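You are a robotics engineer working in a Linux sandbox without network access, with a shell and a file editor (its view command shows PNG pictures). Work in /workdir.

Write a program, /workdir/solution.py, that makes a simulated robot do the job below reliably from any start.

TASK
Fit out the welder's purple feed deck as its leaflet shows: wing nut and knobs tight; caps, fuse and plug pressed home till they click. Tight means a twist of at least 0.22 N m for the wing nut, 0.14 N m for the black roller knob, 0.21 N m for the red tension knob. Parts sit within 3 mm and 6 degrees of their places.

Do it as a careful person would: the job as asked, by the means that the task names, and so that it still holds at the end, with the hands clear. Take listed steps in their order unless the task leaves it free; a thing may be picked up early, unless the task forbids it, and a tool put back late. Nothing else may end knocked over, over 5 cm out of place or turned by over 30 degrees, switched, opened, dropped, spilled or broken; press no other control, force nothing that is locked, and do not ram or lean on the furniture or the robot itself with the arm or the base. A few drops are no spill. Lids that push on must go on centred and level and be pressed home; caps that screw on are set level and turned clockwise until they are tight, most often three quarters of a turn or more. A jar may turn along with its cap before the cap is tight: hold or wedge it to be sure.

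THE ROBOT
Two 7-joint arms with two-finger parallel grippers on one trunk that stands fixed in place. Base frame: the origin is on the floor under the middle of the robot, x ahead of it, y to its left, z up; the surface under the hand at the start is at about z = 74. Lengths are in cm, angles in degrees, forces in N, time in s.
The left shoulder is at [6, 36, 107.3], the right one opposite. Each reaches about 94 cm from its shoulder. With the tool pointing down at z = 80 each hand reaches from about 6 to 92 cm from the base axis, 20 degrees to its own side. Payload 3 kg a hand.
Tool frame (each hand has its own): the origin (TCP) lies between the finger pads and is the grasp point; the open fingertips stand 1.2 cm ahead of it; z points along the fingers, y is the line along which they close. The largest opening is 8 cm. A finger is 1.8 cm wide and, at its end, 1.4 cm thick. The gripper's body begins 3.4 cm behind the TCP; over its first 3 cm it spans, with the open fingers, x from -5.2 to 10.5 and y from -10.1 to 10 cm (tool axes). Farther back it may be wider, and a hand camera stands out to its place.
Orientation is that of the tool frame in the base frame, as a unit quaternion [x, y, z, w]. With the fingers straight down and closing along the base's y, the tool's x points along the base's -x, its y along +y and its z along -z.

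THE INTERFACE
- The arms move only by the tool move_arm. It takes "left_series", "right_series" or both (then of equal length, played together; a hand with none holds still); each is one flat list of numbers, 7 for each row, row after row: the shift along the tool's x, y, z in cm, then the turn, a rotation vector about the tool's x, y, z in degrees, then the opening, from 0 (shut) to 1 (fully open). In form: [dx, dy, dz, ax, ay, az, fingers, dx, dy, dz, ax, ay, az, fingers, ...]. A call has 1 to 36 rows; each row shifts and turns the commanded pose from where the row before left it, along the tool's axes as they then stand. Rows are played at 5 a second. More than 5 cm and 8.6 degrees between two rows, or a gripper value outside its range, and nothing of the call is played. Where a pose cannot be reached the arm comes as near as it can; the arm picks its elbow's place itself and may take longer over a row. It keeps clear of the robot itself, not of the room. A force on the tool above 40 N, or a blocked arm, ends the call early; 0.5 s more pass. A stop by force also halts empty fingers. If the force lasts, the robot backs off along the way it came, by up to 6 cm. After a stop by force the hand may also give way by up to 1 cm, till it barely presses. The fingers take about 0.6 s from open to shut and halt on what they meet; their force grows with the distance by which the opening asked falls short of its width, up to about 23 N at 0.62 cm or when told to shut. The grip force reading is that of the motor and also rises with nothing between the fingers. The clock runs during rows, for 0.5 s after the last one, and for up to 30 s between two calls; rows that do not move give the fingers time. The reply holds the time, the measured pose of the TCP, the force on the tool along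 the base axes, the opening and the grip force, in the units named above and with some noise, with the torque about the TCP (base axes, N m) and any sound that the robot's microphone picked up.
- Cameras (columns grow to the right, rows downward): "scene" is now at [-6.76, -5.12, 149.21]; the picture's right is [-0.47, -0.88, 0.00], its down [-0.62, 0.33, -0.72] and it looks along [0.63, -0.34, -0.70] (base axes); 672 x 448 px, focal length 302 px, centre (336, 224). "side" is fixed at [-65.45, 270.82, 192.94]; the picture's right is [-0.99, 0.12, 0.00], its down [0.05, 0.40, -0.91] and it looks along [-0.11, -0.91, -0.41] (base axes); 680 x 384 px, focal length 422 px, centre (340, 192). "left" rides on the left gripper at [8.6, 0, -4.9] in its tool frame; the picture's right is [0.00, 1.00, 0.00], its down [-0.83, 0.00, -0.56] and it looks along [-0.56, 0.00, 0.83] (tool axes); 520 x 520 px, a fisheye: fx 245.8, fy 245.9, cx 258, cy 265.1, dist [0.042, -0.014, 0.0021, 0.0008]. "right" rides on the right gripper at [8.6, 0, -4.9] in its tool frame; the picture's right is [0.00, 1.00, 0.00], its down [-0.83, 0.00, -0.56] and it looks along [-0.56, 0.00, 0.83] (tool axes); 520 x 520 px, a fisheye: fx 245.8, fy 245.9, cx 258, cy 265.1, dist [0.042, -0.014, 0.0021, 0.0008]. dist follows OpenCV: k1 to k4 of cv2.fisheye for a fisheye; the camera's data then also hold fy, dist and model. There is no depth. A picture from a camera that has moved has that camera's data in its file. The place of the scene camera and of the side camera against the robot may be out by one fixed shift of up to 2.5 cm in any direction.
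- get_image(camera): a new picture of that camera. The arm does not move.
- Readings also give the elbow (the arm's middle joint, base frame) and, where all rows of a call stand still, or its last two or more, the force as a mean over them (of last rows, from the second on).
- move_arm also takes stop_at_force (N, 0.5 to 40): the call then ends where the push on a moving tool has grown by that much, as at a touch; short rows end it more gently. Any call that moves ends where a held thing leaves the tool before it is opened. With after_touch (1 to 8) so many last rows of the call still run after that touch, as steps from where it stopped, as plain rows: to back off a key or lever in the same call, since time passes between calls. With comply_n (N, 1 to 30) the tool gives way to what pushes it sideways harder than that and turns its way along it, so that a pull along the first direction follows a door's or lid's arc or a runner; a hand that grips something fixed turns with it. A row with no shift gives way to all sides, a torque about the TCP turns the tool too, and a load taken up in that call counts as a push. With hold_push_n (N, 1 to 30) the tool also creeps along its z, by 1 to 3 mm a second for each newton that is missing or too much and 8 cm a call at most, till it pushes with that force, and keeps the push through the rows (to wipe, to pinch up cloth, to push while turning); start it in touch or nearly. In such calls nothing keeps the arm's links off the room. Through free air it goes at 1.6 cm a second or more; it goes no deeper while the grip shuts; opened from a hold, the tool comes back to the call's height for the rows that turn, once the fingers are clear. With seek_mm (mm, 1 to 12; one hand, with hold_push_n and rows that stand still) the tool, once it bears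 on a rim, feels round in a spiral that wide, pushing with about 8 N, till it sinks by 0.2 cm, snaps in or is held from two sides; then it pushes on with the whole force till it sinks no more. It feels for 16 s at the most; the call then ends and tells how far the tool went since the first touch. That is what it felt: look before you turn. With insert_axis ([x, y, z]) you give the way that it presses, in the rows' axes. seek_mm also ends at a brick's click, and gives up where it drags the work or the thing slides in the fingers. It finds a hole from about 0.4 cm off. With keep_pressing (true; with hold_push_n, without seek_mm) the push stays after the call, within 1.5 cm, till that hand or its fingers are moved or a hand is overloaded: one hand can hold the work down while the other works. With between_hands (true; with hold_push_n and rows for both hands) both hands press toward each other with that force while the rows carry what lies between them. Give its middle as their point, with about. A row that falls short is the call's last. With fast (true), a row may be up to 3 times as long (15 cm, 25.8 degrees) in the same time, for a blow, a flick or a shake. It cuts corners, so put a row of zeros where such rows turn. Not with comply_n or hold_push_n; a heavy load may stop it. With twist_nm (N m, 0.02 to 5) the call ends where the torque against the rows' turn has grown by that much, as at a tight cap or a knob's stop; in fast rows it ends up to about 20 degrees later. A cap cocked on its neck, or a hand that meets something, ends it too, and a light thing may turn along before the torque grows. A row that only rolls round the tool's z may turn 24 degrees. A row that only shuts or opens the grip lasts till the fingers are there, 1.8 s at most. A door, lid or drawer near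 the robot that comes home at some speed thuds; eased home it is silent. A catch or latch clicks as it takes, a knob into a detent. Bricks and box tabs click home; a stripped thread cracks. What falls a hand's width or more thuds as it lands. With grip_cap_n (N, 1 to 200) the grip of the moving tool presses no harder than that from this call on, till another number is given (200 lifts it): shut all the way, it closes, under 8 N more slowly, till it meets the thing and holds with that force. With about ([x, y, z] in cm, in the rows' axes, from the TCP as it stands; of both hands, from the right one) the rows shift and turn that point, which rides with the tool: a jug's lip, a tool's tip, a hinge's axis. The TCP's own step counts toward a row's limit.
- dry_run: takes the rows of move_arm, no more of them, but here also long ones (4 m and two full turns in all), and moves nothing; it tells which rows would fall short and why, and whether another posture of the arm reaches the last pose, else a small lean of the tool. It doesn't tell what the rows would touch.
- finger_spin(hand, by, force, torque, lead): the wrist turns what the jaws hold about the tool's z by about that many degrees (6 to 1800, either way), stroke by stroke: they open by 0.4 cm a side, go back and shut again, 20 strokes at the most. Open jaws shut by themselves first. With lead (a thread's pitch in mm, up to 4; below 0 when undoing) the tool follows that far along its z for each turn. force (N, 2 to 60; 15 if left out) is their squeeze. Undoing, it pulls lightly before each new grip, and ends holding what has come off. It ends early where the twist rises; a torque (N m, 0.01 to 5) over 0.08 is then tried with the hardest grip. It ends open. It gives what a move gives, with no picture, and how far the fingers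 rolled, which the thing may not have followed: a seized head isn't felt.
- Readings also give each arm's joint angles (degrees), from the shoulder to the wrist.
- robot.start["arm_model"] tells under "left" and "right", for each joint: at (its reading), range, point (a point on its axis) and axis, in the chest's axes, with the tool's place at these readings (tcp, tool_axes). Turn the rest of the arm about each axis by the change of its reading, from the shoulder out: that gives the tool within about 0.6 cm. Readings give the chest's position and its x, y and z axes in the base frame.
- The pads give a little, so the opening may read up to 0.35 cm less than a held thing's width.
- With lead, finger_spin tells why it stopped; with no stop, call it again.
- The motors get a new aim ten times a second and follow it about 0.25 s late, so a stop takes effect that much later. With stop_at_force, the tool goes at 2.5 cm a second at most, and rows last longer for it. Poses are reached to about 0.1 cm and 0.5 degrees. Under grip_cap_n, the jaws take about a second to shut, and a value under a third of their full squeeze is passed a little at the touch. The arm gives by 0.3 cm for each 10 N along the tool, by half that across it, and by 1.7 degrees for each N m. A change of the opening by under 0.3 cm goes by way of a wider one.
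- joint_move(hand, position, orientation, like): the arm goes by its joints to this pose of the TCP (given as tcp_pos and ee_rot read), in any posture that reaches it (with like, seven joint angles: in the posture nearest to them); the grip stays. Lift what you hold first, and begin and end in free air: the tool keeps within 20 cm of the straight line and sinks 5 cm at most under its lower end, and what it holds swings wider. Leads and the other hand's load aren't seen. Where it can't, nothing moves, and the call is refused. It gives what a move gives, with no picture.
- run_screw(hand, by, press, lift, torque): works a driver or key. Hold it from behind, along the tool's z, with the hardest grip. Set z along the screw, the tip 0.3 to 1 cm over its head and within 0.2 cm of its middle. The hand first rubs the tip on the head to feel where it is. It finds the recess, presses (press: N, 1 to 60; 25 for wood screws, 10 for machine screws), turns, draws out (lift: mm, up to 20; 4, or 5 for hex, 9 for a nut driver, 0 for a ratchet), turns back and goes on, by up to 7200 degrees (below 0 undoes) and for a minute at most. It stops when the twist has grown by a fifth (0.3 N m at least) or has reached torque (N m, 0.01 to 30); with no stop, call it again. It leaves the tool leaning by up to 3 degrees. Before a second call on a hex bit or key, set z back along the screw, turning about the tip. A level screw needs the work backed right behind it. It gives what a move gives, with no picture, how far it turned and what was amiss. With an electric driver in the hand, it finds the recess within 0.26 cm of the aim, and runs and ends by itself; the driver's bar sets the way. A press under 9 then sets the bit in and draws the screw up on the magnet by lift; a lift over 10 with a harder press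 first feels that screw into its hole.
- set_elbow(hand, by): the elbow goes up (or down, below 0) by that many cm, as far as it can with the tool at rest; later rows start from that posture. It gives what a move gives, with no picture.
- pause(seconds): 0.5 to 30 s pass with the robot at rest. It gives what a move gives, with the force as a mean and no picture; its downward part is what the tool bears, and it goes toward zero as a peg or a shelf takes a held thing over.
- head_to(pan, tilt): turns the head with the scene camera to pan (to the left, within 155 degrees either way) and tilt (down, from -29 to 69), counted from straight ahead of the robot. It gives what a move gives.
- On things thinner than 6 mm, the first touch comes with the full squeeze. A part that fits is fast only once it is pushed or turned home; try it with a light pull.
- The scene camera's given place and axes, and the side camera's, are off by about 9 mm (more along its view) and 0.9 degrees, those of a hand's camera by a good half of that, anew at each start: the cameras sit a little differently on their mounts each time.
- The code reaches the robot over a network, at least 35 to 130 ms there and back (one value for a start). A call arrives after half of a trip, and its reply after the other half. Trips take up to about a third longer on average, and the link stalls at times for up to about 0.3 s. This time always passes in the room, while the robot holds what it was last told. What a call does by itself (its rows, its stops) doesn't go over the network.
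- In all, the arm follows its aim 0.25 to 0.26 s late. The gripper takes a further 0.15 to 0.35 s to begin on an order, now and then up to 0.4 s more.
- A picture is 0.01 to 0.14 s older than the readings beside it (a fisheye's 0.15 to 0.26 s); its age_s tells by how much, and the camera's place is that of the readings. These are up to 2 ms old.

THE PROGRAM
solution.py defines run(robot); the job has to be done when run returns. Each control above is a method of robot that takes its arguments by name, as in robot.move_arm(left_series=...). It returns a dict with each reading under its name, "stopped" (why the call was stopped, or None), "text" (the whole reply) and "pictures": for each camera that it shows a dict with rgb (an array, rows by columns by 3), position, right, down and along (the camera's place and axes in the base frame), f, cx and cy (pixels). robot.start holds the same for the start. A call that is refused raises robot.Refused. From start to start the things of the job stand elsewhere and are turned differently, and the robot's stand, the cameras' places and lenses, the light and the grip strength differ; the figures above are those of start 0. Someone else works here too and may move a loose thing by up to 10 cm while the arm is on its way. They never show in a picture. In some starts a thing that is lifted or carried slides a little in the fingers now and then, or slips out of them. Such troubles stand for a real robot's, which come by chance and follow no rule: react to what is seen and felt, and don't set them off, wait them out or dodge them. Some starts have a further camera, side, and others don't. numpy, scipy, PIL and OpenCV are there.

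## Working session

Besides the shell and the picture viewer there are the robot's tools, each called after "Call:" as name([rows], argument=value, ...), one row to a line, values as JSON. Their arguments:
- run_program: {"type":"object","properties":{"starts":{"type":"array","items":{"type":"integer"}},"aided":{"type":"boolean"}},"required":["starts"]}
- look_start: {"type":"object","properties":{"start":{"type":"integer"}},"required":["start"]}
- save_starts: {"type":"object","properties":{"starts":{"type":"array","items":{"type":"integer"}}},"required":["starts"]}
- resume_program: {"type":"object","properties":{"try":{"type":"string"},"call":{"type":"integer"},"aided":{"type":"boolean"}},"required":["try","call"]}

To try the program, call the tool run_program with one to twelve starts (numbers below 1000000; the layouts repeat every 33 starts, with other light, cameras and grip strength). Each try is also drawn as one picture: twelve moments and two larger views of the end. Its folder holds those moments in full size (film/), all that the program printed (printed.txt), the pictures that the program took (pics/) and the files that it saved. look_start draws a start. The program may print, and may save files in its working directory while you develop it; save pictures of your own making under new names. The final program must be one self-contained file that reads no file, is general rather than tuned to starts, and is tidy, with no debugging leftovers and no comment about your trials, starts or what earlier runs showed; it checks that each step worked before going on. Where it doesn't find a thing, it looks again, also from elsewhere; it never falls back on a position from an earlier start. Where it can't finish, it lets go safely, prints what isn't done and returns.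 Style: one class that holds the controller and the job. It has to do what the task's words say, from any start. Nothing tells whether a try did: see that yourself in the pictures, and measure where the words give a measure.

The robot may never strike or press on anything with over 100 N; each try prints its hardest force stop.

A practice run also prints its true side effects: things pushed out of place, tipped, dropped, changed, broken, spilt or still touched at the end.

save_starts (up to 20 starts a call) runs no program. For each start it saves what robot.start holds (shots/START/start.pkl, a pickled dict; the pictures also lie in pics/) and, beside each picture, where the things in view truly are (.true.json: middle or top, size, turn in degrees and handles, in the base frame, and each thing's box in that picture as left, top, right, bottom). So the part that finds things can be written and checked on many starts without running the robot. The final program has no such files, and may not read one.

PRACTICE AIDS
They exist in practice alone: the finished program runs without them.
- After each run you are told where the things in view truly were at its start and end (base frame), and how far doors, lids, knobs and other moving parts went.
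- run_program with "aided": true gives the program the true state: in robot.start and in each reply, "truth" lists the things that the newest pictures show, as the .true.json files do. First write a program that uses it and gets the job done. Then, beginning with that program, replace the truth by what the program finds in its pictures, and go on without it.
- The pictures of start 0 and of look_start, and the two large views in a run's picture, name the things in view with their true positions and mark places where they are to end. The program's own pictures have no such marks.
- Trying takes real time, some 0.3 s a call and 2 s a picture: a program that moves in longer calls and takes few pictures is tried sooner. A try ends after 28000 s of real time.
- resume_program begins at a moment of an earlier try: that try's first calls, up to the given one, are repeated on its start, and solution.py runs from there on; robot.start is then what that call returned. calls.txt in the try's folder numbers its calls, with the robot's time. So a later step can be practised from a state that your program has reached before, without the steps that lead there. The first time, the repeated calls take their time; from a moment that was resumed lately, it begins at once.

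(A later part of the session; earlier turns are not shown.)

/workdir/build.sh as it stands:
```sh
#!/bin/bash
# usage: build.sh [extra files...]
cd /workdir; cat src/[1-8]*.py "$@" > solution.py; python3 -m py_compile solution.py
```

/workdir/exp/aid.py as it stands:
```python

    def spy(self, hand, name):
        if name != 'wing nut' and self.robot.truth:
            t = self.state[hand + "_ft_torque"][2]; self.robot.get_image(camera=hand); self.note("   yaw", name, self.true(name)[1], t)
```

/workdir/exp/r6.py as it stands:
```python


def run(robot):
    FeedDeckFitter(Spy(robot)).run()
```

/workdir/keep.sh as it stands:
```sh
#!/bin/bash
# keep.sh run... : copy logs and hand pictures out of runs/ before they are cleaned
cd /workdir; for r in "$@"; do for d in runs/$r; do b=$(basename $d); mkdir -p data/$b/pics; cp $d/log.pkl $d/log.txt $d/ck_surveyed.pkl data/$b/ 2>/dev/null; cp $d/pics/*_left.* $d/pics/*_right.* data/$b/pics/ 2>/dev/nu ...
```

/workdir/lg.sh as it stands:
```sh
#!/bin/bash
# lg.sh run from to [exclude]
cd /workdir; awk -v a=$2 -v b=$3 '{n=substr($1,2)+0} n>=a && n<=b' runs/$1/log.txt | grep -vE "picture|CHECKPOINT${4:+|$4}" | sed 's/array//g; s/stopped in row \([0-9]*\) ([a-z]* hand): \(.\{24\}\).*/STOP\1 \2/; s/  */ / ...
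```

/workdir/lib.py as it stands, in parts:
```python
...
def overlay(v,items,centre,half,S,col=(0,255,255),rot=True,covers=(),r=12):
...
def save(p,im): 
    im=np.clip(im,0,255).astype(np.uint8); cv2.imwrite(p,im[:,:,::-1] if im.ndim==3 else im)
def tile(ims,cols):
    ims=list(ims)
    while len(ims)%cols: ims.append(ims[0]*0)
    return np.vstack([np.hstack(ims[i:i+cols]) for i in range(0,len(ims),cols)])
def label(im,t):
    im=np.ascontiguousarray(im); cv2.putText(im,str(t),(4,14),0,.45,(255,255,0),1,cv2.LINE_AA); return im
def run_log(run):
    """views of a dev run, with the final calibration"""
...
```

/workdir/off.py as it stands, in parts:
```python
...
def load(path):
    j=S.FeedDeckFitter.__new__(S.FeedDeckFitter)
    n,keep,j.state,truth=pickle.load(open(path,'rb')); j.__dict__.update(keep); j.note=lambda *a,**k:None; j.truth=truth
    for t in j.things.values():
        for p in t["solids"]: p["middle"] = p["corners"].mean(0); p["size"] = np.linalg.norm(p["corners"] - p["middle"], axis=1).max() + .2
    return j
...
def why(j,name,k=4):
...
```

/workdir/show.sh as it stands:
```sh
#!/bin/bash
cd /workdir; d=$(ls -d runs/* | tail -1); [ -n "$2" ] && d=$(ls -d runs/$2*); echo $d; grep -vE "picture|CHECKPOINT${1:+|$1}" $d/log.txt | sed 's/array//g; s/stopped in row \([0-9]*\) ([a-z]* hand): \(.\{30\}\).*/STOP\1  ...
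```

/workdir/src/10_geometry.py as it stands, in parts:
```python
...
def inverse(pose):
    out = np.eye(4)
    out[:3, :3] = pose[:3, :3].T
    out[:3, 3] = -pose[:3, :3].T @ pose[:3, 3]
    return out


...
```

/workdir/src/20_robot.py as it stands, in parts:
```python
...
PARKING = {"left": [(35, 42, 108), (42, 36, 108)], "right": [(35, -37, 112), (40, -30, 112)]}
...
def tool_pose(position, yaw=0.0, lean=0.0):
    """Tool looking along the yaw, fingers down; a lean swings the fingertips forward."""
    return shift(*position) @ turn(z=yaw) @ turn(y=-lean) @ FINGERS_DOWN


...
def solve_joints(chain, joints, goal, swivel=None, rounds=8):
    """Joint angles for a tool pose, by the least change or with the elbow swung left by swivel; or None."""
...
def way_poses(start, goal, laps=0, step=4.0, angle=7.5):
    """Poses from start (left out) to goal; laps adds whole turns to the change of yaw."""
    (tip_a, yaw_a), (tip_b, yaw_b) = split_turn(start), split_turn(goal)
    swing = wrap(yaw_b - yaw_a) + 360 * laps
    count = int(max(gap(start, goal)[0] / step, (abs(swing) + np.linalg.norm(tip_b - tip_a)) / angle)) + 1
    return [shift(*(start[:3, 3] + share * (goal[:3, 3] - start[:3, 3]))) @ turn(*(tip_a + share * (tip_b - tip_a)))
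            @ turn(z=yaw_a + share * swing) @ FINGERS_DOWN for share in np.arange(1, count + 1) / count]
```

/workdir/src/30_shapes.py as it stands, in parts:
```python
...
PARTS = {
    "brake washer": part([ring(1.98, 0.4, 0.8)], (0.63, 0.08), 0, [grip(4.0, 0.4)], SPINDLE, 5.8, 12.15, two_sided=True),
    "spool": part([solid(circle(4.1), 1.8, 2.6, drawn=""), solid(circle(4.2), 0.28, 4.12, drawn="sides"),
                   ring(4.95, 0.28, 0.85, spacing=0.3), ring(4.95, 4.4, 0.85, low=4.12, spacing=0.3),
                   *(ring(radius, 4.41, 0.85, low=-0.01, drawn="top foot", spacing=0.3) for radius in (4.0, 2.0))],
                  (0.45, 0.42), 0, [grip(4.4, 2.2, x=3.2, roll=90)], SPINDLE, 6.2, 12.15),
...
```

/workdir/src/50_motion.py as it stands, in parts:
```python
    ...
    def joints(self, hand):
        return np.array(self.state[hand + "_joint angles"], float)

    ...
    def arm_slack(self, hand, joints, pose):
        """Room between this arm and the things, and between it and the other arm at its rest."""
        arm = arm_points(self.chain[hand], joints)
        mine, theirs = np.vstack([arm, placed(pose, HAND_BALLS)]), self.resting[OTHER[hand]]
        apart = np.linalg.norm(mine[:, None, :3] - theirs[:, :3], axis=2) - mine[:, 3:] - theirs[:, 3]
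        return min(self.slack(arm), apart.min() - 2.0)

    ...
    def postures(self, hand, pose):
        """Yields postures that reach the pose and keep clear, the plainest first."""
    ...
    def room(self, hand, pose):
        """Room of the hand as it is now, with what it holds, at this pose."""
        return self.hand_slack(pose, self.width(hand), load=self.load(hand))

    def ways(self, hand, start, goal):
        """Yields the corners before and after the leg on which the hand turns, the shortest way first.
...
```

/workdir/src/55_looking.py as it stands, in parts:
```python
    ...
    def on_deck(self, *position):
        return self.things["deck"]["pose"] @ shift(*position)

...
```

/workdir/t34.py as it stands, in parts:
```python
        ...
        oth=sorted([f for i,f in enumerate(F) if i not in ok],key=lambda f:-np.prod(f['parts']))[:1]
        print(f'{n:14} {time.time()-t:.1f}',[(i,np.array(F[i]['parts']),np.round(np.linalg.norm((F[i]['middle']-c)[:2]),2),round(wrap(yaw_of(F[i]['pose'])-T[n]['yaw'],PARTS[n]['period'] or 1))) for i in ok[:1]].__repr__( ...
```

```bash
cd /workdir && ./keep.sh '029*'; for s in 20 21 22 23 24 25; do echo "== $s"; grep -E "TROUBLE|DROP|SEARCH|DOUBT|SET DOWN|FAILURE|REFUSED|blocked" runs/029_start$s/log.txt | sed 's/array//g; s/np.float64//g; s/  */ /g; s/\[ /[/g; s/ \]/]/g' | cut -c1-175 | head -${N:-22}; done
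```

```text
== 20
[196] 358.7 DROP | at [-9.55 11.41 17.97] yaw 12.74 F [-0.2 -0.7 -0.4] T [0.04 0. 0.02] w 0.02 24.40 stopped in row 13 (right hand): the held thing left the tool; the commande
[196] 358.7 TROUBLE the wing nut slipped out of the fingers
[202] 364.2 SEARCH wing nut [-9.56 11.4 1.] 19 0.77 (0, (([0.05, 0.03, 0.02]), 0)) (([-12.77, 12.67, 0.]), -9.0, 0)
[213] 383.1 SEARCH wing nut [-12.82 12.64 1.18] 13 0.77 (0, (([0.04, 0.04, 0.02]), 0)) (([-12.77, 12.67, 0.]), -9.0, 0)
[447] 775.6 DROP | at [-6.19 -22.72 6.15] yaw 71.04 F [-0.5 0.6 -0.2] T [0.01 0. -0.03] w 0.00 24.00 None 
[447] 775.6 TROUBLE the outlet guide slipped out of the fingers
[448] 776.5 TROUBLE the right arm was stopped on its way (stopped (right hand): the held thing left the tool; the commanded pose is now the measured one)
[454] 784.3 SEARCH outlet guide [-6.35 -23.2 1.] 19 0.71 (0, (([0.11, 0.02, -0.05]), 0)) (([-6.37, -22.73, 0.]), -110.0, 0)
[495] 846.0 DROP | at [25.89 -21.39 5.52] yaw 6.29 F [0.3 -0.7 0.2] T [0.04 0. 0.01] w 0.02 25.30 None 
[495] 846.0 TROUBLE the pressure arm slipped out of the fingers
[496] 846.9 TROUBLE the right arm was stopped on its way (stopped in row 1 (right hand): the held thing left the tool; the commanded pose is now the measured one)
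[502] 854.0 SEARCH pressure arm [25.28 -21.45 1.] 19 0.81 (0, (([0.02, 0.04, -0.02]), 0)) (([26.13, -21.34, 0.]), 96.0, 0)
== 21
[189] 348.8 DROP | at [7.31 27.62 4.75] yaw 36.25 F [-0.4 -0.5 0.3] T [0.01 -0.01 0.01] w 0.00 33.60 None 
[189] 348.8 TROUBLE the wing nut slipped out of the fingers
[190] 349.8 TROUBLE the right arm was stopped on its way (stopped in row 1 (right hand): the held thing left the tool; the commanded pose is now the measured one)
[197] 364.4 SEARCH wing nut [7.29 27.62 1.02] 19 0.74 (0, (([0.04, 0.02, 0.02]), 0)) (([7.6 , 27.16, 0.02]), -141.0, 0)
[472] 805.7 DROP | at [-16.63 -14.15 6.13] yaw 4.93 F [-0.4 -0.1 0.2] T [-0.01 0.01 -0.03] w 0.00 32.00 None 
[472] 805.7 TROUBLE the outlet guide slipped out of the fingers
[473] 806.6 TROUBLE the right arm was stopped on its way (stopped in row 1 (right hand): the held thing left the tool; the commanded pose is now the measured one)
[481] 818.2 SEARCH outlet guide [-17.09 -14.21 1.02] 19 0.80 (0, (([0.04, 0.08, -0.05]), 0)) (([-16.64, -14.22, 0.02]), 4.0, 0)
[549] 916.1 SET DOWN idler bearing tilt 0.00
[564] 944.1 SEARCH idler bearing [-19.11 -9.07 1.02] 19 0.97 (0, (([0.01, -0.03, 0.]), 0)) (([-19.13, -9.12, 0.02]), -120.0, 0)
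== 22
[532] 858.9 TROUBLE no hand gets round the pressure arm
[539] 873.9 SEARCH pressure arm [25.26 -30.55 0.98] 19 0.87 (0, (([-0.04, 0. , -0.02]), 0)) (([25.19, -30.53, -0.02]), -118.0, 0)
[539] 873.9 TROUBLE no hand gets round the pressure arm
[545] 892.3 SEARCH pressure arm [25.22 -30.54 0.98] 19 0.86 (0, (([-0.07, -0.01, -0.02]), 0)) (([25.19, -30.53, -0.02]), -118.0, 0)
[545] 892.3 TROUBLE no hand gets round the pressure arm
[551] 910.1 SEARCH pressure arm [25.25 -30.53 0.98] 19 0.80 (0, (([-0.04, -0.02, -0.02]), 0)) (([25.19, -30.53, -0.02]), -118.0, 0)
[551] 910.1 TROUBLE no hand gets round the pressure arm
[557] 928.0 SEARCH pressure arm [25.22 -30.52 0.98] 19 0.88 (0, (([-0.06, -0.01, -0.02]), 0)) (([25.19, -30.53, -0.02]), -118.0, 0)
[557] 928.0 TROUBLE no hand gets round the pressure arm
[563] 946.0 SEARCH pressure arm [25.25 -30.53 0.98] 19 0.86 (0, (([-0.05, 0.01, -0.02]), 0)) (([25.19, -30.53, -0.02]), -118.0, 0)
[563] 946.0 TROUBLE no hand gets round the pressure arm
[569] 964.5 SEARCH pressure arm [25.24 -30.54 0.98] 19 0.87 (0, (([-0.05, -0.02, -0.02]), 0)) (([25.19, -30.53, -0.02]), -118.0, 0)
[569] 964.5 TROUBLE no hand gets round the pressure arm
[575] 982.8 SEARCH pressure arm [25.23 -30.52 0.98] 19 0.88 (0, (([-0.05, -0.01, -0.02]), 0)) (([25.19, -30.53, -0.02]), -118.0, 0)
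[575] 982.8 TROUBLE no hand gets round the pressure arm
[575] 982.8 FAILURE the troubles do not end
== 23
[200] 355.4 SET DOWN wing nut tilt 0.00
[215] 380.6 SEARCH wing nut [-22.19 23.91 0.99] 19 0.74 (0, (([0.06, 0.04, 0.02]), 0)) (([-22.14, 23.97, -0.01]), 90.0, 0)
[530] 897.2 DOUBT idler bearing 1.18 0.00
[530] 897.2 TROUBLE the idler bearing is not on its seat
[530] 897.2 SEARCH idler bearing [1.62 -7.5 4.99] 19 0.00 False (([1.58, -7.49, 6.19]), -135.0, 0)
[530] 897.2 SEARCH idler bearing [0.02 -8. 4.99] 19 0.00 False (([1.58, -7.49, 6.19]), -135.0, 0)
[538] 910.4 SEARCH idler bearing [18.02 -7.95 0.99] 19 0.34 (90, (([-4.81, 4.83, 1.39]), 0)) (([1.58, -7.49, 6.19]), -135.0, 0)
[547] 921.8 SEARCH idler bearing [6.41 -12.32 5.2] 13 0.55 (90, (([0.2 , -2.97, 0.19]), 0)) (([1.58, -7.49, 6.19]), -135.0, 0)
[556] 937.4 SEARCH idler bearing [1.4 -4.52 6.4] 13 0.56 (90, (([0.2 , -2.38, 0.19]), 0)) (([1.58, -7.49, 6.19]), -135.0, 0)
[556] 937.4 TROUBLE no hand gets round the idler bearing
[556] 937.4 SEARCH idler bearing [1.4 -5.11 4.99] 19 0.00 False (([1.58, -7.49, 6.19]), -135.0, 0)
[556] 937.4 SEARCH idler bearing [0.02 -8. 4.99] 19 0.00 False (([1.58, -7.49, 6.19]), -135.0, 0)
[556] 937.4 SEARCH idler bearing [-0.03 10. 4.99] 19 0.00 False (([1.58, -7.49, 6.19]), -135.0, 0)
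[562] 954.5 SEARCH idler bearing [18.02 -7.95 0.99] 19 0.35 (90, (([-4.82, 4.82, 1.39]), 0)) (([1.58, -7.49, 6.19]), -135.0, 0)
[572] 968.1 SEARCH idler bearing [6.42 -12.31 5.2] 13 0.56 (90, (([0.21, -2.98, 0.19]), 0)) (([1.58, -7.49, 6.19]), -135.0, 0)
[581] 983.9 SEARCH idler bearing [1.39 -4.51 6.4] 13 0.51 (90, (([0.22, -3.63, 0.19]), 0)) (([1.58, -7.49, 6.19]), -135.0, 0)
[581] 983.9 TROUBLE no hand gets round the idler bearing
[581] 983.9 SEARCH idler bearing [1.38 -3.86 4.99] 19 0.00 False (([1.58, -7.49, 6.19]), -135.0, 0)
[581] 983.9 SEARCH idler bearing [0.02 -8. 4.99] 19 0.00 False (([1.58, -7.49, 6.19]), -135.0, 0)
[581] 983.9 SEARCH idler bearing [-0.03 10. 4.99] 19 0.00 False (([1.58, -7.49, 6.19]), -135.0, 0)
[587] 1001.1 SEARCH idler bearing [18.02 -7.95 0.99] 19 0.13 (90, (([-6.19, 4.55, 1.39]), 0)) (([1.58, -7.49, 6.19]), -135.0, 0)
[593] 1010.4 SEARCH idler bearing [17.97 10.05 0.99] 19 0.58 (90, (([-27.35, -37.32, 5.4]), 0)) (([1.58, -7.49, 6.19]), -135.0, 0)
== 24
[41] 63.2 TROUBLE the right arm finds no way to its rest
[516] 812.1 SEARCH inlet guide [-22.02 -27.99 0.99] 19 0.58 (74, (([58.05, 4.45, 0.19]), 0)) (([19.07, -10.97, -0.01]), 131.0, 0)
[525] 826.1 SEARCH inlet guide [-38.99 -15.43 1.4] 13 0.26 (78, (([57.94, 4.73, 0.14]), 0)) (([19.07, -10.97, -0.01]), 131.0, 0)
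[533] 844.6 SEARCH inlet guide [-22. -7.99 0.99] 19 0.78 (74, (([56.33, -6.15, 0.19]), 0)) (([19.07, -10.97, -0.01]), 131.0, 0)
[542] 859.0 SEARCH inlet guide [-37.27 -4.83 1.4] 13 0.27 (180, (([57.13, -11.41, -0.05]), 0)) (([19.07, -10.97, -0.01]), 131.0, 0)
[548] 867.5 SEARCH inlet guide [-21.99 10.01 0.99] 19 0.45 (0, (([26.73, -7.16, -4.06]), 0)) (([19.07, -10.97, -0.01]), 131.0, 0)
[558] 883.4 SEARCH inlet guide [-7.66 -3.82 5.65] 13 0.26 (90, (([25.29, -5.37, -4.46]), 0)) (([19.07, -10.97, -0.01]), 131.0, 0)
[568] 903.0 SEARCH inlet guide [-21.98 28.01 0.99] 19 0.76 (0, (([56.59, -36.88, -0.05]), 0)) (([19.07, -10.97, -0.01]), 131.0, 0)
[580] 922.6 SEARCH inlet guide [-37.53 25.9 1.64] 13 0.19 (90, (([62.84, -29.62, 0.95]), 0)) (([19.07, -10.97, -0.01]), 131.0, 0)
[580] 922.6 SEARCH inlet guide [-0.02 -28. 0.99] 19 0.00 False (([19.07, -10.97, -0.01]), 131.0, 0)
[580] 922.6 SEARCH inlet guide [-0. -8. 4.99] 19 0.00 False (([19.07, -10.97, -0.01]), 131.0, 0)
[580] 922.6 SEARCH inlet guide [0.01 10. 4.99] 19 0.00 False (([19.07, -10.97, -0.01]), 131.0, 0)
[586] 932.1 SEARCH inlet guide [0.02 28. 0.99] 19 0.41 (180, (([27.75, -55.75, -0.05]), 0)) (([19.07, -10.97, -0.01]), 131.0, 0)
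[598] 950.4 SEARCH inlet guide [-8.68 44.77 1.64] 13 0.11 (74, (([23.3 , -51.52, 0.19]), 0)) (([19.07, -10.97, -0.01]), 131.0, 0)
[605] 966.1 SEARCH inlet guide [17.98 -28.01 0.99] 19 0.53 (74, (([-0.12, -0.89, 0.19]), 0)) (([19.07, -10.97, -0.01]), 131.0, 0)
[614] 983.8 SEARCH inlet guide [19.19 -10.09 1.4] 13 0.80 (0, (([-0.02, 0.05, -0.05]), 0)) (([19.07, -10.97, -0.01]), 131.0, 0)
[626] 1003.3 SET DOWN inlet guide tilt 0.00
[639] 1022.1 SEARCH inlet guide [-21.94 15.01 0.99] 19 0.91 (0, (([-0.01, 0.04, -0.05]), 0)) (([-21.84, 15.01, -0.01]), 90.0, 0)
== 25
[217] 372.6 SET DOWN wing nut tilt 0.00
[230] 391.8 SEARCH wing nut [-21.9 9.04 1.01] 19 0.86 (0, (([0.03, 0.05, 0.02]), 0)) (([-21.88, 9.05, 0.01]), 180.0, 0)
```

```bash
cd /workdir && cat > t41.py <<'E'
from off import *
j=load(glob.glob('runs/029_start22/ck_outlet_guide.pkl')[0])
print({n:(inverse(j.on_deck())@t['pose'])[:2,3] for n,t in j.things.items() if n not in j.mounted and 'clutter' not in n}); print([(n,t['low'],t['high']) for n,t in j.things.items() if 'clutter' in n and t['low'][1]<0])
why(j,'pressure arm',6)
E
timeout 500 python3 t41.py; ./lg.sh 029_start24 25 45; grep picture runs/029_start24/log.txt | sed -n 8,15p | cut -c1-120
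```

```text
{'table': array([10.28, 15.96]), 'deck': array([0., 0.]), 'wall': array([ -5. , -38.9]), 'leaflet 0': array([24.22, 73.16]), 'leaflet 1': array([19.36, -0.19]), 'cradle': array([-3.3 , 25.73]), 'red knob': array([ 10.86, -30.69]), 'yellow cap': array([ -1.57, -18.72]), 'fuse': array([13.14,  4.67]), 'plug': array([ 12.67, -10.85]), 'green cap': array([-25.38, -26.88]), 'pressure arm': array([ 25.75, -30.8 ]), 'idler bearing': array([13.04, -0.29]), 'holder': array([ -7.5 , -31.04])}
[]
pressure arm [ 25.74 -30.81] -118 deck [ 64.72 -15.96] 7624 free 38
  0.20 lean 0 yaw 62 turns False [] {'table': np.float64(0.2), 'leaflet 1': np.float64(0.3), 'pressure arm': np.float64(0.25)}
  0.20 lean 0 yaw 62 turns False [] {'table': np.float64(0.2), 'pressure arm': np.float64(0.25)}
  0.04 lean 0 yaw -98 turns True ['right'] {'table': np.float64(0.04)}
  0.04 lean 15 yaw -80 turns True ['right'] {'table': np.float64(0.04), 'leaflet 1': np.float64(0.1), 'pressure arm': np.float64(-0.14)}
  0.04 lean 15 yaw -80 turns True ['right'] {'table': np.float64(0.04), 'wall': np.float64(0.24), 'pressure arm': np.float64(-0.27)}
  0.04 lean 15 yaw 44 turns True ['right'] {'table': np.float64(0.04), 'wall': np.float64(0.09), 'pressure arm': np.float64(0.26)}
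  0.02 lean 15 yaw -100 turns True ['right'] {'table': np.float64(0.04), 'leaflet 1': np.float64(0.02), 'pressure arm': np.float64(-0.01)}
  -0.05 lean 0 yaw -98 turns True ['right'] {'table': np.float64(0.04), 'wall': np.float64(-0.05), 'pressure arm': np.float64(0.14)}
[41] 63.2 mount left [0.26 0.05 0.07 0.12 -0.01 0.1] [64.72 -16.02 74.] 0.11 0.89
[41] 63.2 TROUBLE the right arm finds no way to its rest
[45] 68.7 leaflet [23.82 73.06] 0.14 0.66 edge 18.20
[45] 68.7 leaflet [24. 2.06] 2.14 0.55 edge 18.20
[45] 68.7 mount right [-0.07 -0.16 0.56 -0.22 0.23 0.03] [64.94 -15.82 74.] -0.12 0.95
[25] 40.1 picture 7 right [ 51.29 -16.03  90.86] yaw -0.23 tip 11.82
[29] 45.7 picture 8 right [ 52.46 -41.11  90.97] yaw -0.00 tip 11.83
[32] 48.5 picture 9 right [ 73.89 -39.08  91.05] yaw 30.06 tip 11.84
[35] 53.1 picture 10 right [ 83.93 -36.34  90.92] yaw 120.01 tip 12.19
[38] 60.5 picture 11 right [ 83.57 -31.55  91.14] yaw -59.83 tip 11.83
[41] 63.2 picture 12 right [ 79.82 -16.62  91.13] yaw -90.00 tip 11.86
[43] 67.9 picture 13 right [ 79.82 -16.62  91.13] yaw -90.00 tip 11.86
[45] 68.7 picture 14 left [ 34.84  41.74 107.98] yaw 0.00 tip 0.00
```

```bash
cd /workdir && cat > t42.py <<'E'
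from lib import *
ims=[]
def pick(run,t):
    V,L=run_log(run); return [min(V,key=lambda v:abs(v['time']-x)) for x in t],L
(a,),L=pick('029_start22',[873.9]); ims.append(label(a['rgb'][::-1,::-1],'22'))
(a,),L=pick('029_start23',[897.2]); ims.append(label(overlay(a,[(PARTS['idler bearing']['solids'],a['things']['idler bearing'])],a['things']['idler bearing'][:3,3],130,2),'23'))
(a,),L=pick('029_start24',[966.1]); ims.append(label(a['rgb'][::-1,::-1],'24'))
save('v/a.png',tile(ims,3))
E
python3 t42.py; grep -E "FOUND|holder|cradle" runs/029_start24/log.txt | cut -c1-90 | grep -E "inlet|holder|cradle"; ./lg.sh 029_start23 510 530
```

```text
[108] 173.8 cradle [-3.28 25.74 -0.01] 0.13 0.75
[108] 173.8 FOUND inlet guide 0.41 (array([ 56.7 , -55.43,  -0.05]), 0)
[108] 173.8 FOUND inlet guide 0.41 (array([ 56.7 , -55.43,  -0.05]), 0)
[108] 173.8 holder 0.82 [ -7.47 -31.02  -0.01]
[512] 870.0 refit idler bearing [2.3 -35.59 -0.01] moved 0.05 yaw 0.15 share 0.69 miss (([0.02, 0.09, -0.]), 0)
[518] 879.5 shut [-0.04 -0. -0.01] | at [2.32 -35.57 1.67] yaw -74.86 F [0.06 0.17 0.58] T [-0.01 0.02 -0.02] w 2.24 30.20
[520] 880.4 hold idler bearing moved [0.01 -0.01 0.03] [-0. 0. 0.] share 0.76 true-held (([-0.02, 0.1 , -0.12]), 0)
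[522] 887.0 seating 0.40 0.15
[524] 887.8 hold idler bearing moved [0.01 -0. 0.01] [0.02 0.09 -0.01] share 0.64 true-held (([-0.07, -0.06, -0.1]), 0)
[524] 887.8 deck seen off [-0.05 -0.01] 0.21 0.67
[525] 889.5 over [-0.01 0.01 2.05] | at [1.55 -7.51 9.81] yaw -0.12 F [-0.3 1.3 0.] T [-0.04 -0.02 0.] w 2.26 30.00
[526] 892.9 down False height 0.30 of 1.70 | at [1.59 -7.53 8.06] yaw -0.12 F [-0.3 -0.3 -0.4] T [-0.01 0.01 0.01] w 2.26 29.90
[530] 897.2 DOUBT idler bearing 1.18 0.00
[530] 897.2 DONE idler bearing 1.18 0.00 (([-0.02, 0.01, -0.01]), 0)
[530] 897.2 TROUBLE the idler bearing is not on its seat
[530] 897.2 SEARCH idler bearing [1.62 -7.5 4.99] 19 0.00 False (([1.58, -7.49, 6.19]), -135.0, 0)
[530] 897.2 SEARCH idler bearing [0.02 -8. 4.99] 19 0.00 False (([1.58, -7.49, 6.19]), -135.0, 0)
```

View /workdir/v/a.png

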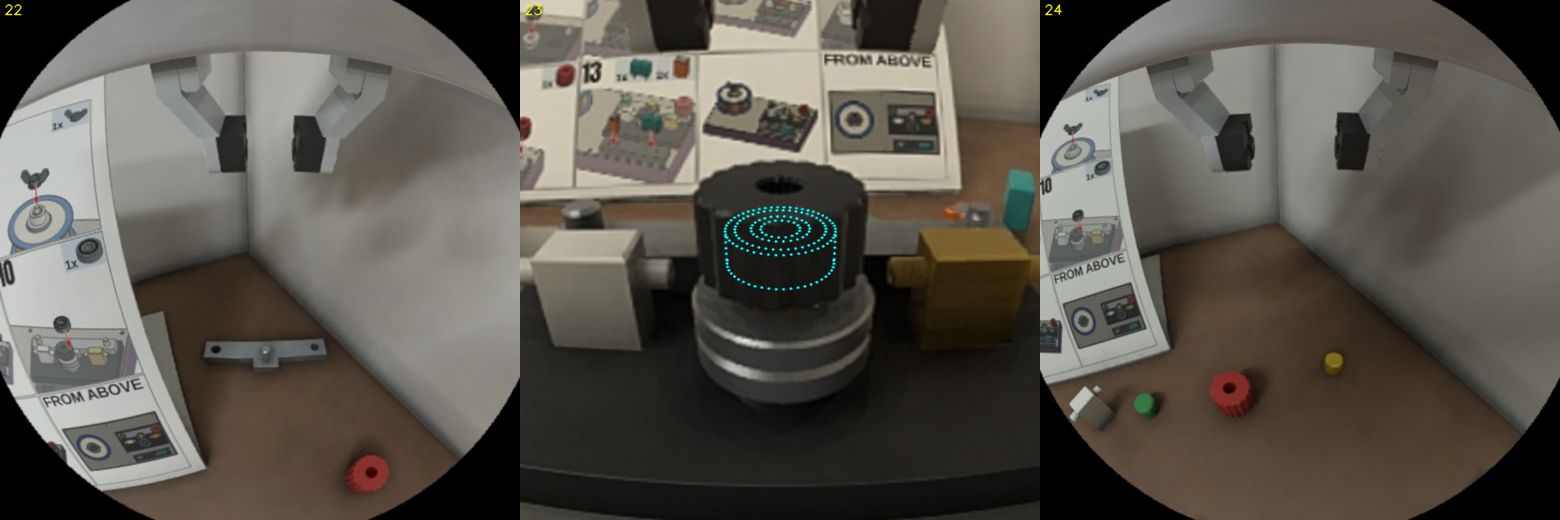

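```bash
cd /workdir && grep -n -B3 "no way to its rest" runs/029_start23/log.txt | cut -c1-130 | head -12; ls runs/029_start23/*lost*; grep -B2 "fell short" runs/029_start23/log.txt | cut -c1-140; cat > exp/r8.py <<'E'
def run(robot):
    import pickle
    pickle.dump({k:v for k,v in robot.start.items() if k!='pictures'},open('state.pkl','wb'))
E
cp exp/r8.py solution.py
```

```text
319-[590] 1005.3 picture 88 right [ 82.39 -16.07  89.83] yaw 0.00 tip 0.16
320-[593] 1010.4 picture 89 right [ 77.65 -14.16  90.48] yaw -90.08 tip 24.00
321-[593] 1010.4 SEARCH idler bearing [17.97 10.05  0.99] 19 0.58 (90, (array([-27.35, -37.32,   5.4 ]), 0)) (array([ 1.58, -7.49,
322:[593] 1010.4 TROUBLE the right arm finds no way to its rest
--
330-[602] 1028.7 picture 92 right [ 82.44 -16.03  89.93] yaw 0.00 tip 0.11
331-[605] 1033.9 picture 93 right [ 77.67 -14.18  90.51] yaw -90.08 tip 24.16
332-[605] 1033.9 SEARCH idler bearing [17.97 10.05  0.99] 19 0.56 (90, (array([-27.31, -37.27,   5.4 ]), 0)) (array([ 1.58, -7.49,
333:[605] 1033.9 TROUBLE the right arm finds no way to its rest
runs/029_start23/ck_lost_idler_bearing530.pkl
runs/029_start23/ck_lost_idler_bearing556.pkl
runs/029_start23/ck_lost_idler_bearing581.pkl
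runs/029_start23/ck_lost_idler_bearing593.pkl
runs/029_start23/ck_lost_idler_bearing605.pkl
runs/029_start23/ck_lost_idler_bearing717.pkl
runs/029_start23/ck_lost_idler_bearing807.pkl
runs/029_start23/ck_lost_wing_nut207.pkl
[800] 1376.2 picture 153 right [ 30.21 -50.79  81.1 ] yaw 0.23 tip 23.90
[804] 1384.7 picture 154 right [ 31.2  -50.8   79.09] yaw -0.36 tip 36.36
[807] 1399.2 TROUBLE the right arm was stopped on its way (it fell short)
```

Call:
resume_program(try="029_start24", call=41, aided=true)

```text
start 24: the program ran to its end; ended at 63 s after 0 calls; force stops 0; side effects: none; picture: runs/030_start24/film.png
truly, at the start (base frame, cm): brake washer middle [58.2, 13.5, 75.5], turned -90.0 degrees; blue wire spool middle [64.3, 9.5, 79.5], turned -90.0 degrees; spool washer middle [58.6, 5.8, 75.5], turned -89.0 degrees; spool collar middle [45.4, 9.6, 74.7], turned 88.0 degrees; drive roller middle [76.7, -20.6, 74.6], turned 115.0 degrees; inlet guide middle [83.8, -27.0, 75.6], turned 131.0 degrees; outlet guide middle [41.2, -37.6, 75.6], turned 23.0 degrees; pressure arm middle [45.7, -17.6, 75.3], turned -85.0 degrees; idler bearing middle [70.1, -35.0, 74.4], turned 43.0 degrees; wing nut middle [46.2, -2.3, 75.2], turned -17.0 degrees; black roller knob middle [75.8, -39.9, 74.9], turned 26.0 degrees; yellow bearing cap middle [81.1, -46.2, 74.6], turned 39.0 degrees; green pivot cap middle [83.6, -31.4, 74.6], turned 118.0 degrees; red tension knob middle [81.7, -38.1, 75.3], turned 109.0 degrees; orange fuse middle [47.2, -37.7, 75.3], turned 26.0 degrees; polarity plug middle [64.8, -45.3, 75.8], turned 109.0 degrees
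truly, at the end (base frame, cm): brake washer middle [58.2, 13.5, 75.5], turned -90.0 degrees; blue wire spool middle [64.3, 9.5, 79.5], turned -90.0 degrees; spool washer middle [58.6, 5.8, 75.5], turned -89.0 degrees; spool collar middle [45.4, 9.6, 74.7], turned 88.0 degrees; drive roller middle [76.7, -20.6, 74.6], turned 115.0 degrees; inlet guide middle [83.8, -27.0, 75.6], turned 131.0 degrees; outlet guide middle [41.2, -37.6, 75.6], turned 23.0 degrees; pressure arm middle [45.7, -17.6, 75.3], turned -85.0 degrees; idler bearing middle [70.1, -35.0, 74.4], turned 43.0 degrees; wing nut middle [46.2, -2.3, 75.2], turned -17.0 degrees; black roller knob middle [75.8, -39.9, 74.9], turned 26.0 degrees; yellow bearing cap middle [81.1, -46.2, 74.6], turned 39.0 degrees; green pivot cap middle [83.6, -31.4, 74.6], turned 118.0 degrees; red tension knob middle [81.7, -38.1, 75.3], turned 109.0 degrees; orange fuse middle [47.2, -37.7, 75.3], turned 26.0 degrees; polarity plug middle [64.8, -45.3, 75.8], turned 109.0 degrees
```

```bash
cd /workdir && ./build.sh exp/aid.py exp/dev.py exp/r6.py && cat > t43.py <<'E'
from off import *
j=load('runs/029_start23/ck_lost_idler_bearing593.pkl'); h='right'; j.bumps=0
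print(j.joints(h),j.aim[h][:3,3],j.room(h,j.aim[h]),j.arm_slack(h,j.joints(h),j.aim[h]),j.chain[h]['range'].T)
goal=tool_pose(PARKING[h][0]); print([q for q in j.postures(h,goal)][:2])
for before,after in j.ways(h,j.aim[h],goal):
    P=[p for a,b in zip(before,before[1:]) for p in way_poses(a,b)]; q=j.joints(h); out='ok'
    for k,p in enumerate(P+way_poses(before[-1],after[0])):
        r=solve_joints(j.chain[h],q,p)
        if r is None: out=f'ik {k}/{len(P)} {q}'; break
        if j.arm_slack(h,r,p)<0 or j.room(h,p)<1.2: out=f'slack {k}/{len(P)} {j.arm_slack(h,r,p):.1f} {j.room(h,p):.1f}'; break
        q=r
    print(before[-1][:3,3],out)
s=pickle.load(open('runs/030_start24/state.pkl','rb')); print(s['right_joint angles'],s['right_tcp_pos'],s['left_joint angles'],s['left_tcp_pos'])
E
python3 t43.py; grep -E "^\[80[4-8]\]" runs/029_start23/replies.txt | cut -c1-330
```

```text
[ 45.8  63.1 -44.   58.7  16.1  76.1 104.1] [ 77.67 -14.14  90.51] 2.9489058038504226 3.0 [[-164.  -99. -164.    6. -164.  -33. -209.]
 [ 164.   99.  164.  174.  164.  179.  119.]]
[array([ -2.04, -50.37,  -0.01, 154.13,  -0.  ,  76.24,  -2.02]), array([-22.39, -52.51,  15.97, 153.75,  12.9 ,  77.97, -15.22])]
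[ 77.67 -14.14  90.51] slack 11/0 -0.7 3.0
[ 77.67 -14.14  92.  ] slack 12/1 -0.8 3.0
[ 77.67 -14.14  98.  ] slack 13/2 -1.1 3.0
[ 45.78 -30.16  99.  ] ik 8/11 [ 92.29  18.6  -75.47 129.64  -6.23  52.79 110.57]
[ 45.78 -30.16  99.  ] ik 8/11 [ 92.29  18.6  -75.47 129.64  -6.23  52.79 110.57]
[ 45.78 -30.16  99.  ] ik 8/11 [ 93.39  16.11 -76.51 129.11  -8.98  54.44 112.17]
[38.5, 56.5, -42.6, 68.4, 49.9, 69.7, 81.4] [79.83, -16.64, 91.11] [-0.9, -49.2, -9.2, 159.0, -7.4, 70.1, -4.4] [34.83, 41.71, 107.98]
[804] get_image {'camera': 'right'} 
[805] move_arm {'right_series': 10} right joints allow a turn about the tool's z of: [110.0, -210.0]
[806] joint_move {'hand': 'right'} 
[807] move_arm {'right_series': 23} right hand out of reach, approached as far as the arm can: row 22 (row 22: the arm would meet the robot's body; short by 2.6 cm and 0.0 degrees) right joints allow a turn about the tool's z of: [210.0, 0.0]
[808] move_arm {'right_series': 33} right joints allow a turn about the tool's z of: [100.0, -230.0]
```

```bash
cd /workdir && ls && wc -l src/*.py exp/*.py && cat build.sh && cat rep.py
```

```text
__pycache__
ba.py
base0.py
build.sh
data
deck.pkl
dev.py
elbow_all.pkl
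exp
exp_head.py
geo.py
keep.sh
kin0.py
lg.sh
lib.py
mont.py
off.py
offj.py
pics
rep.py
runs
runs_006_start1.npy
shots
show.sh
shp.py
solution.py
src
start0
t1.py
t10.py
t11.py
t12.py
t13.py
t14.py
t15.py
t16.py
t17.py
t18.py
t19.py
t2.py
t20.py
t21.py
t22.py
t23.py
t24.py
t25.py
t26.py
t27.py
t28.py
t29.py
t3.py
t30.py
t31.py
t32.py
t33.py
t34.py
t35.py
t36.py
t37.py
t38.py
t39.py
t4.py
t40.py
t41.py
t42.py
t43.py
t5.py
t6.py
t7.py
t8.py
t9.py
tab.py
v
   227 src/10_geometry.py
   171 src/20_robot.py
   134 src/30_shapes.py
   205 src/40_vision.py
   155 src/45_finding.py
    36 src/49_class.py
   259 src/50_motion.py
   128 src/55_looking.py
   119 src/57_searching.py
   121 src/60_handling.py
   120 src/65_fitting.py
   180 src/70_mounting.py
    90 src/80_job.py
     4 exp/aid.py
    53 exp/closeups.py
    75 exp/dev.py
    10 exp/m1.py
    25 exp/m2.py
     5 exp/r0.py
    18 exp/r1.py
    12 exp/r2.py
    15 exp/r3.py
    38 exp/r4.py
     8 exp/r5.py
     4 exp/r6.py
    24 exp/r7.py
     3 exp/r8.py
     4 exp/survey.py
    17 exp/world.py
  2260 total
#!/bin/bash
# usage: build.sh [extra files...]
cd /workdir; cat src/[1-8]*.py "$@" > solution.py; python3 -m py_compile solution.py
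"""edit helper: with ed('src/x.py') as f: f.rep(a,b); f.between(a,b,new)"""
class ed:
    def __init__(s,p): s.p='/workdir/'+p
    def __enter__(s): s.s=open(s.p).read(); return s
    def rep(s,a,b):
        assert a in s.s,('MISSING',a); s.s=s.s.replace(a,b)
    def between(s,a,b,new):
        i=s.s.index(a); k=s.s.index(b,i+1) if b else len(s.s); s.s=s.s[:i]+new+s.s[k:]
    def __exit__(s,t,*a):
        if t is None: open(s.p,'w').write(s.s)
```

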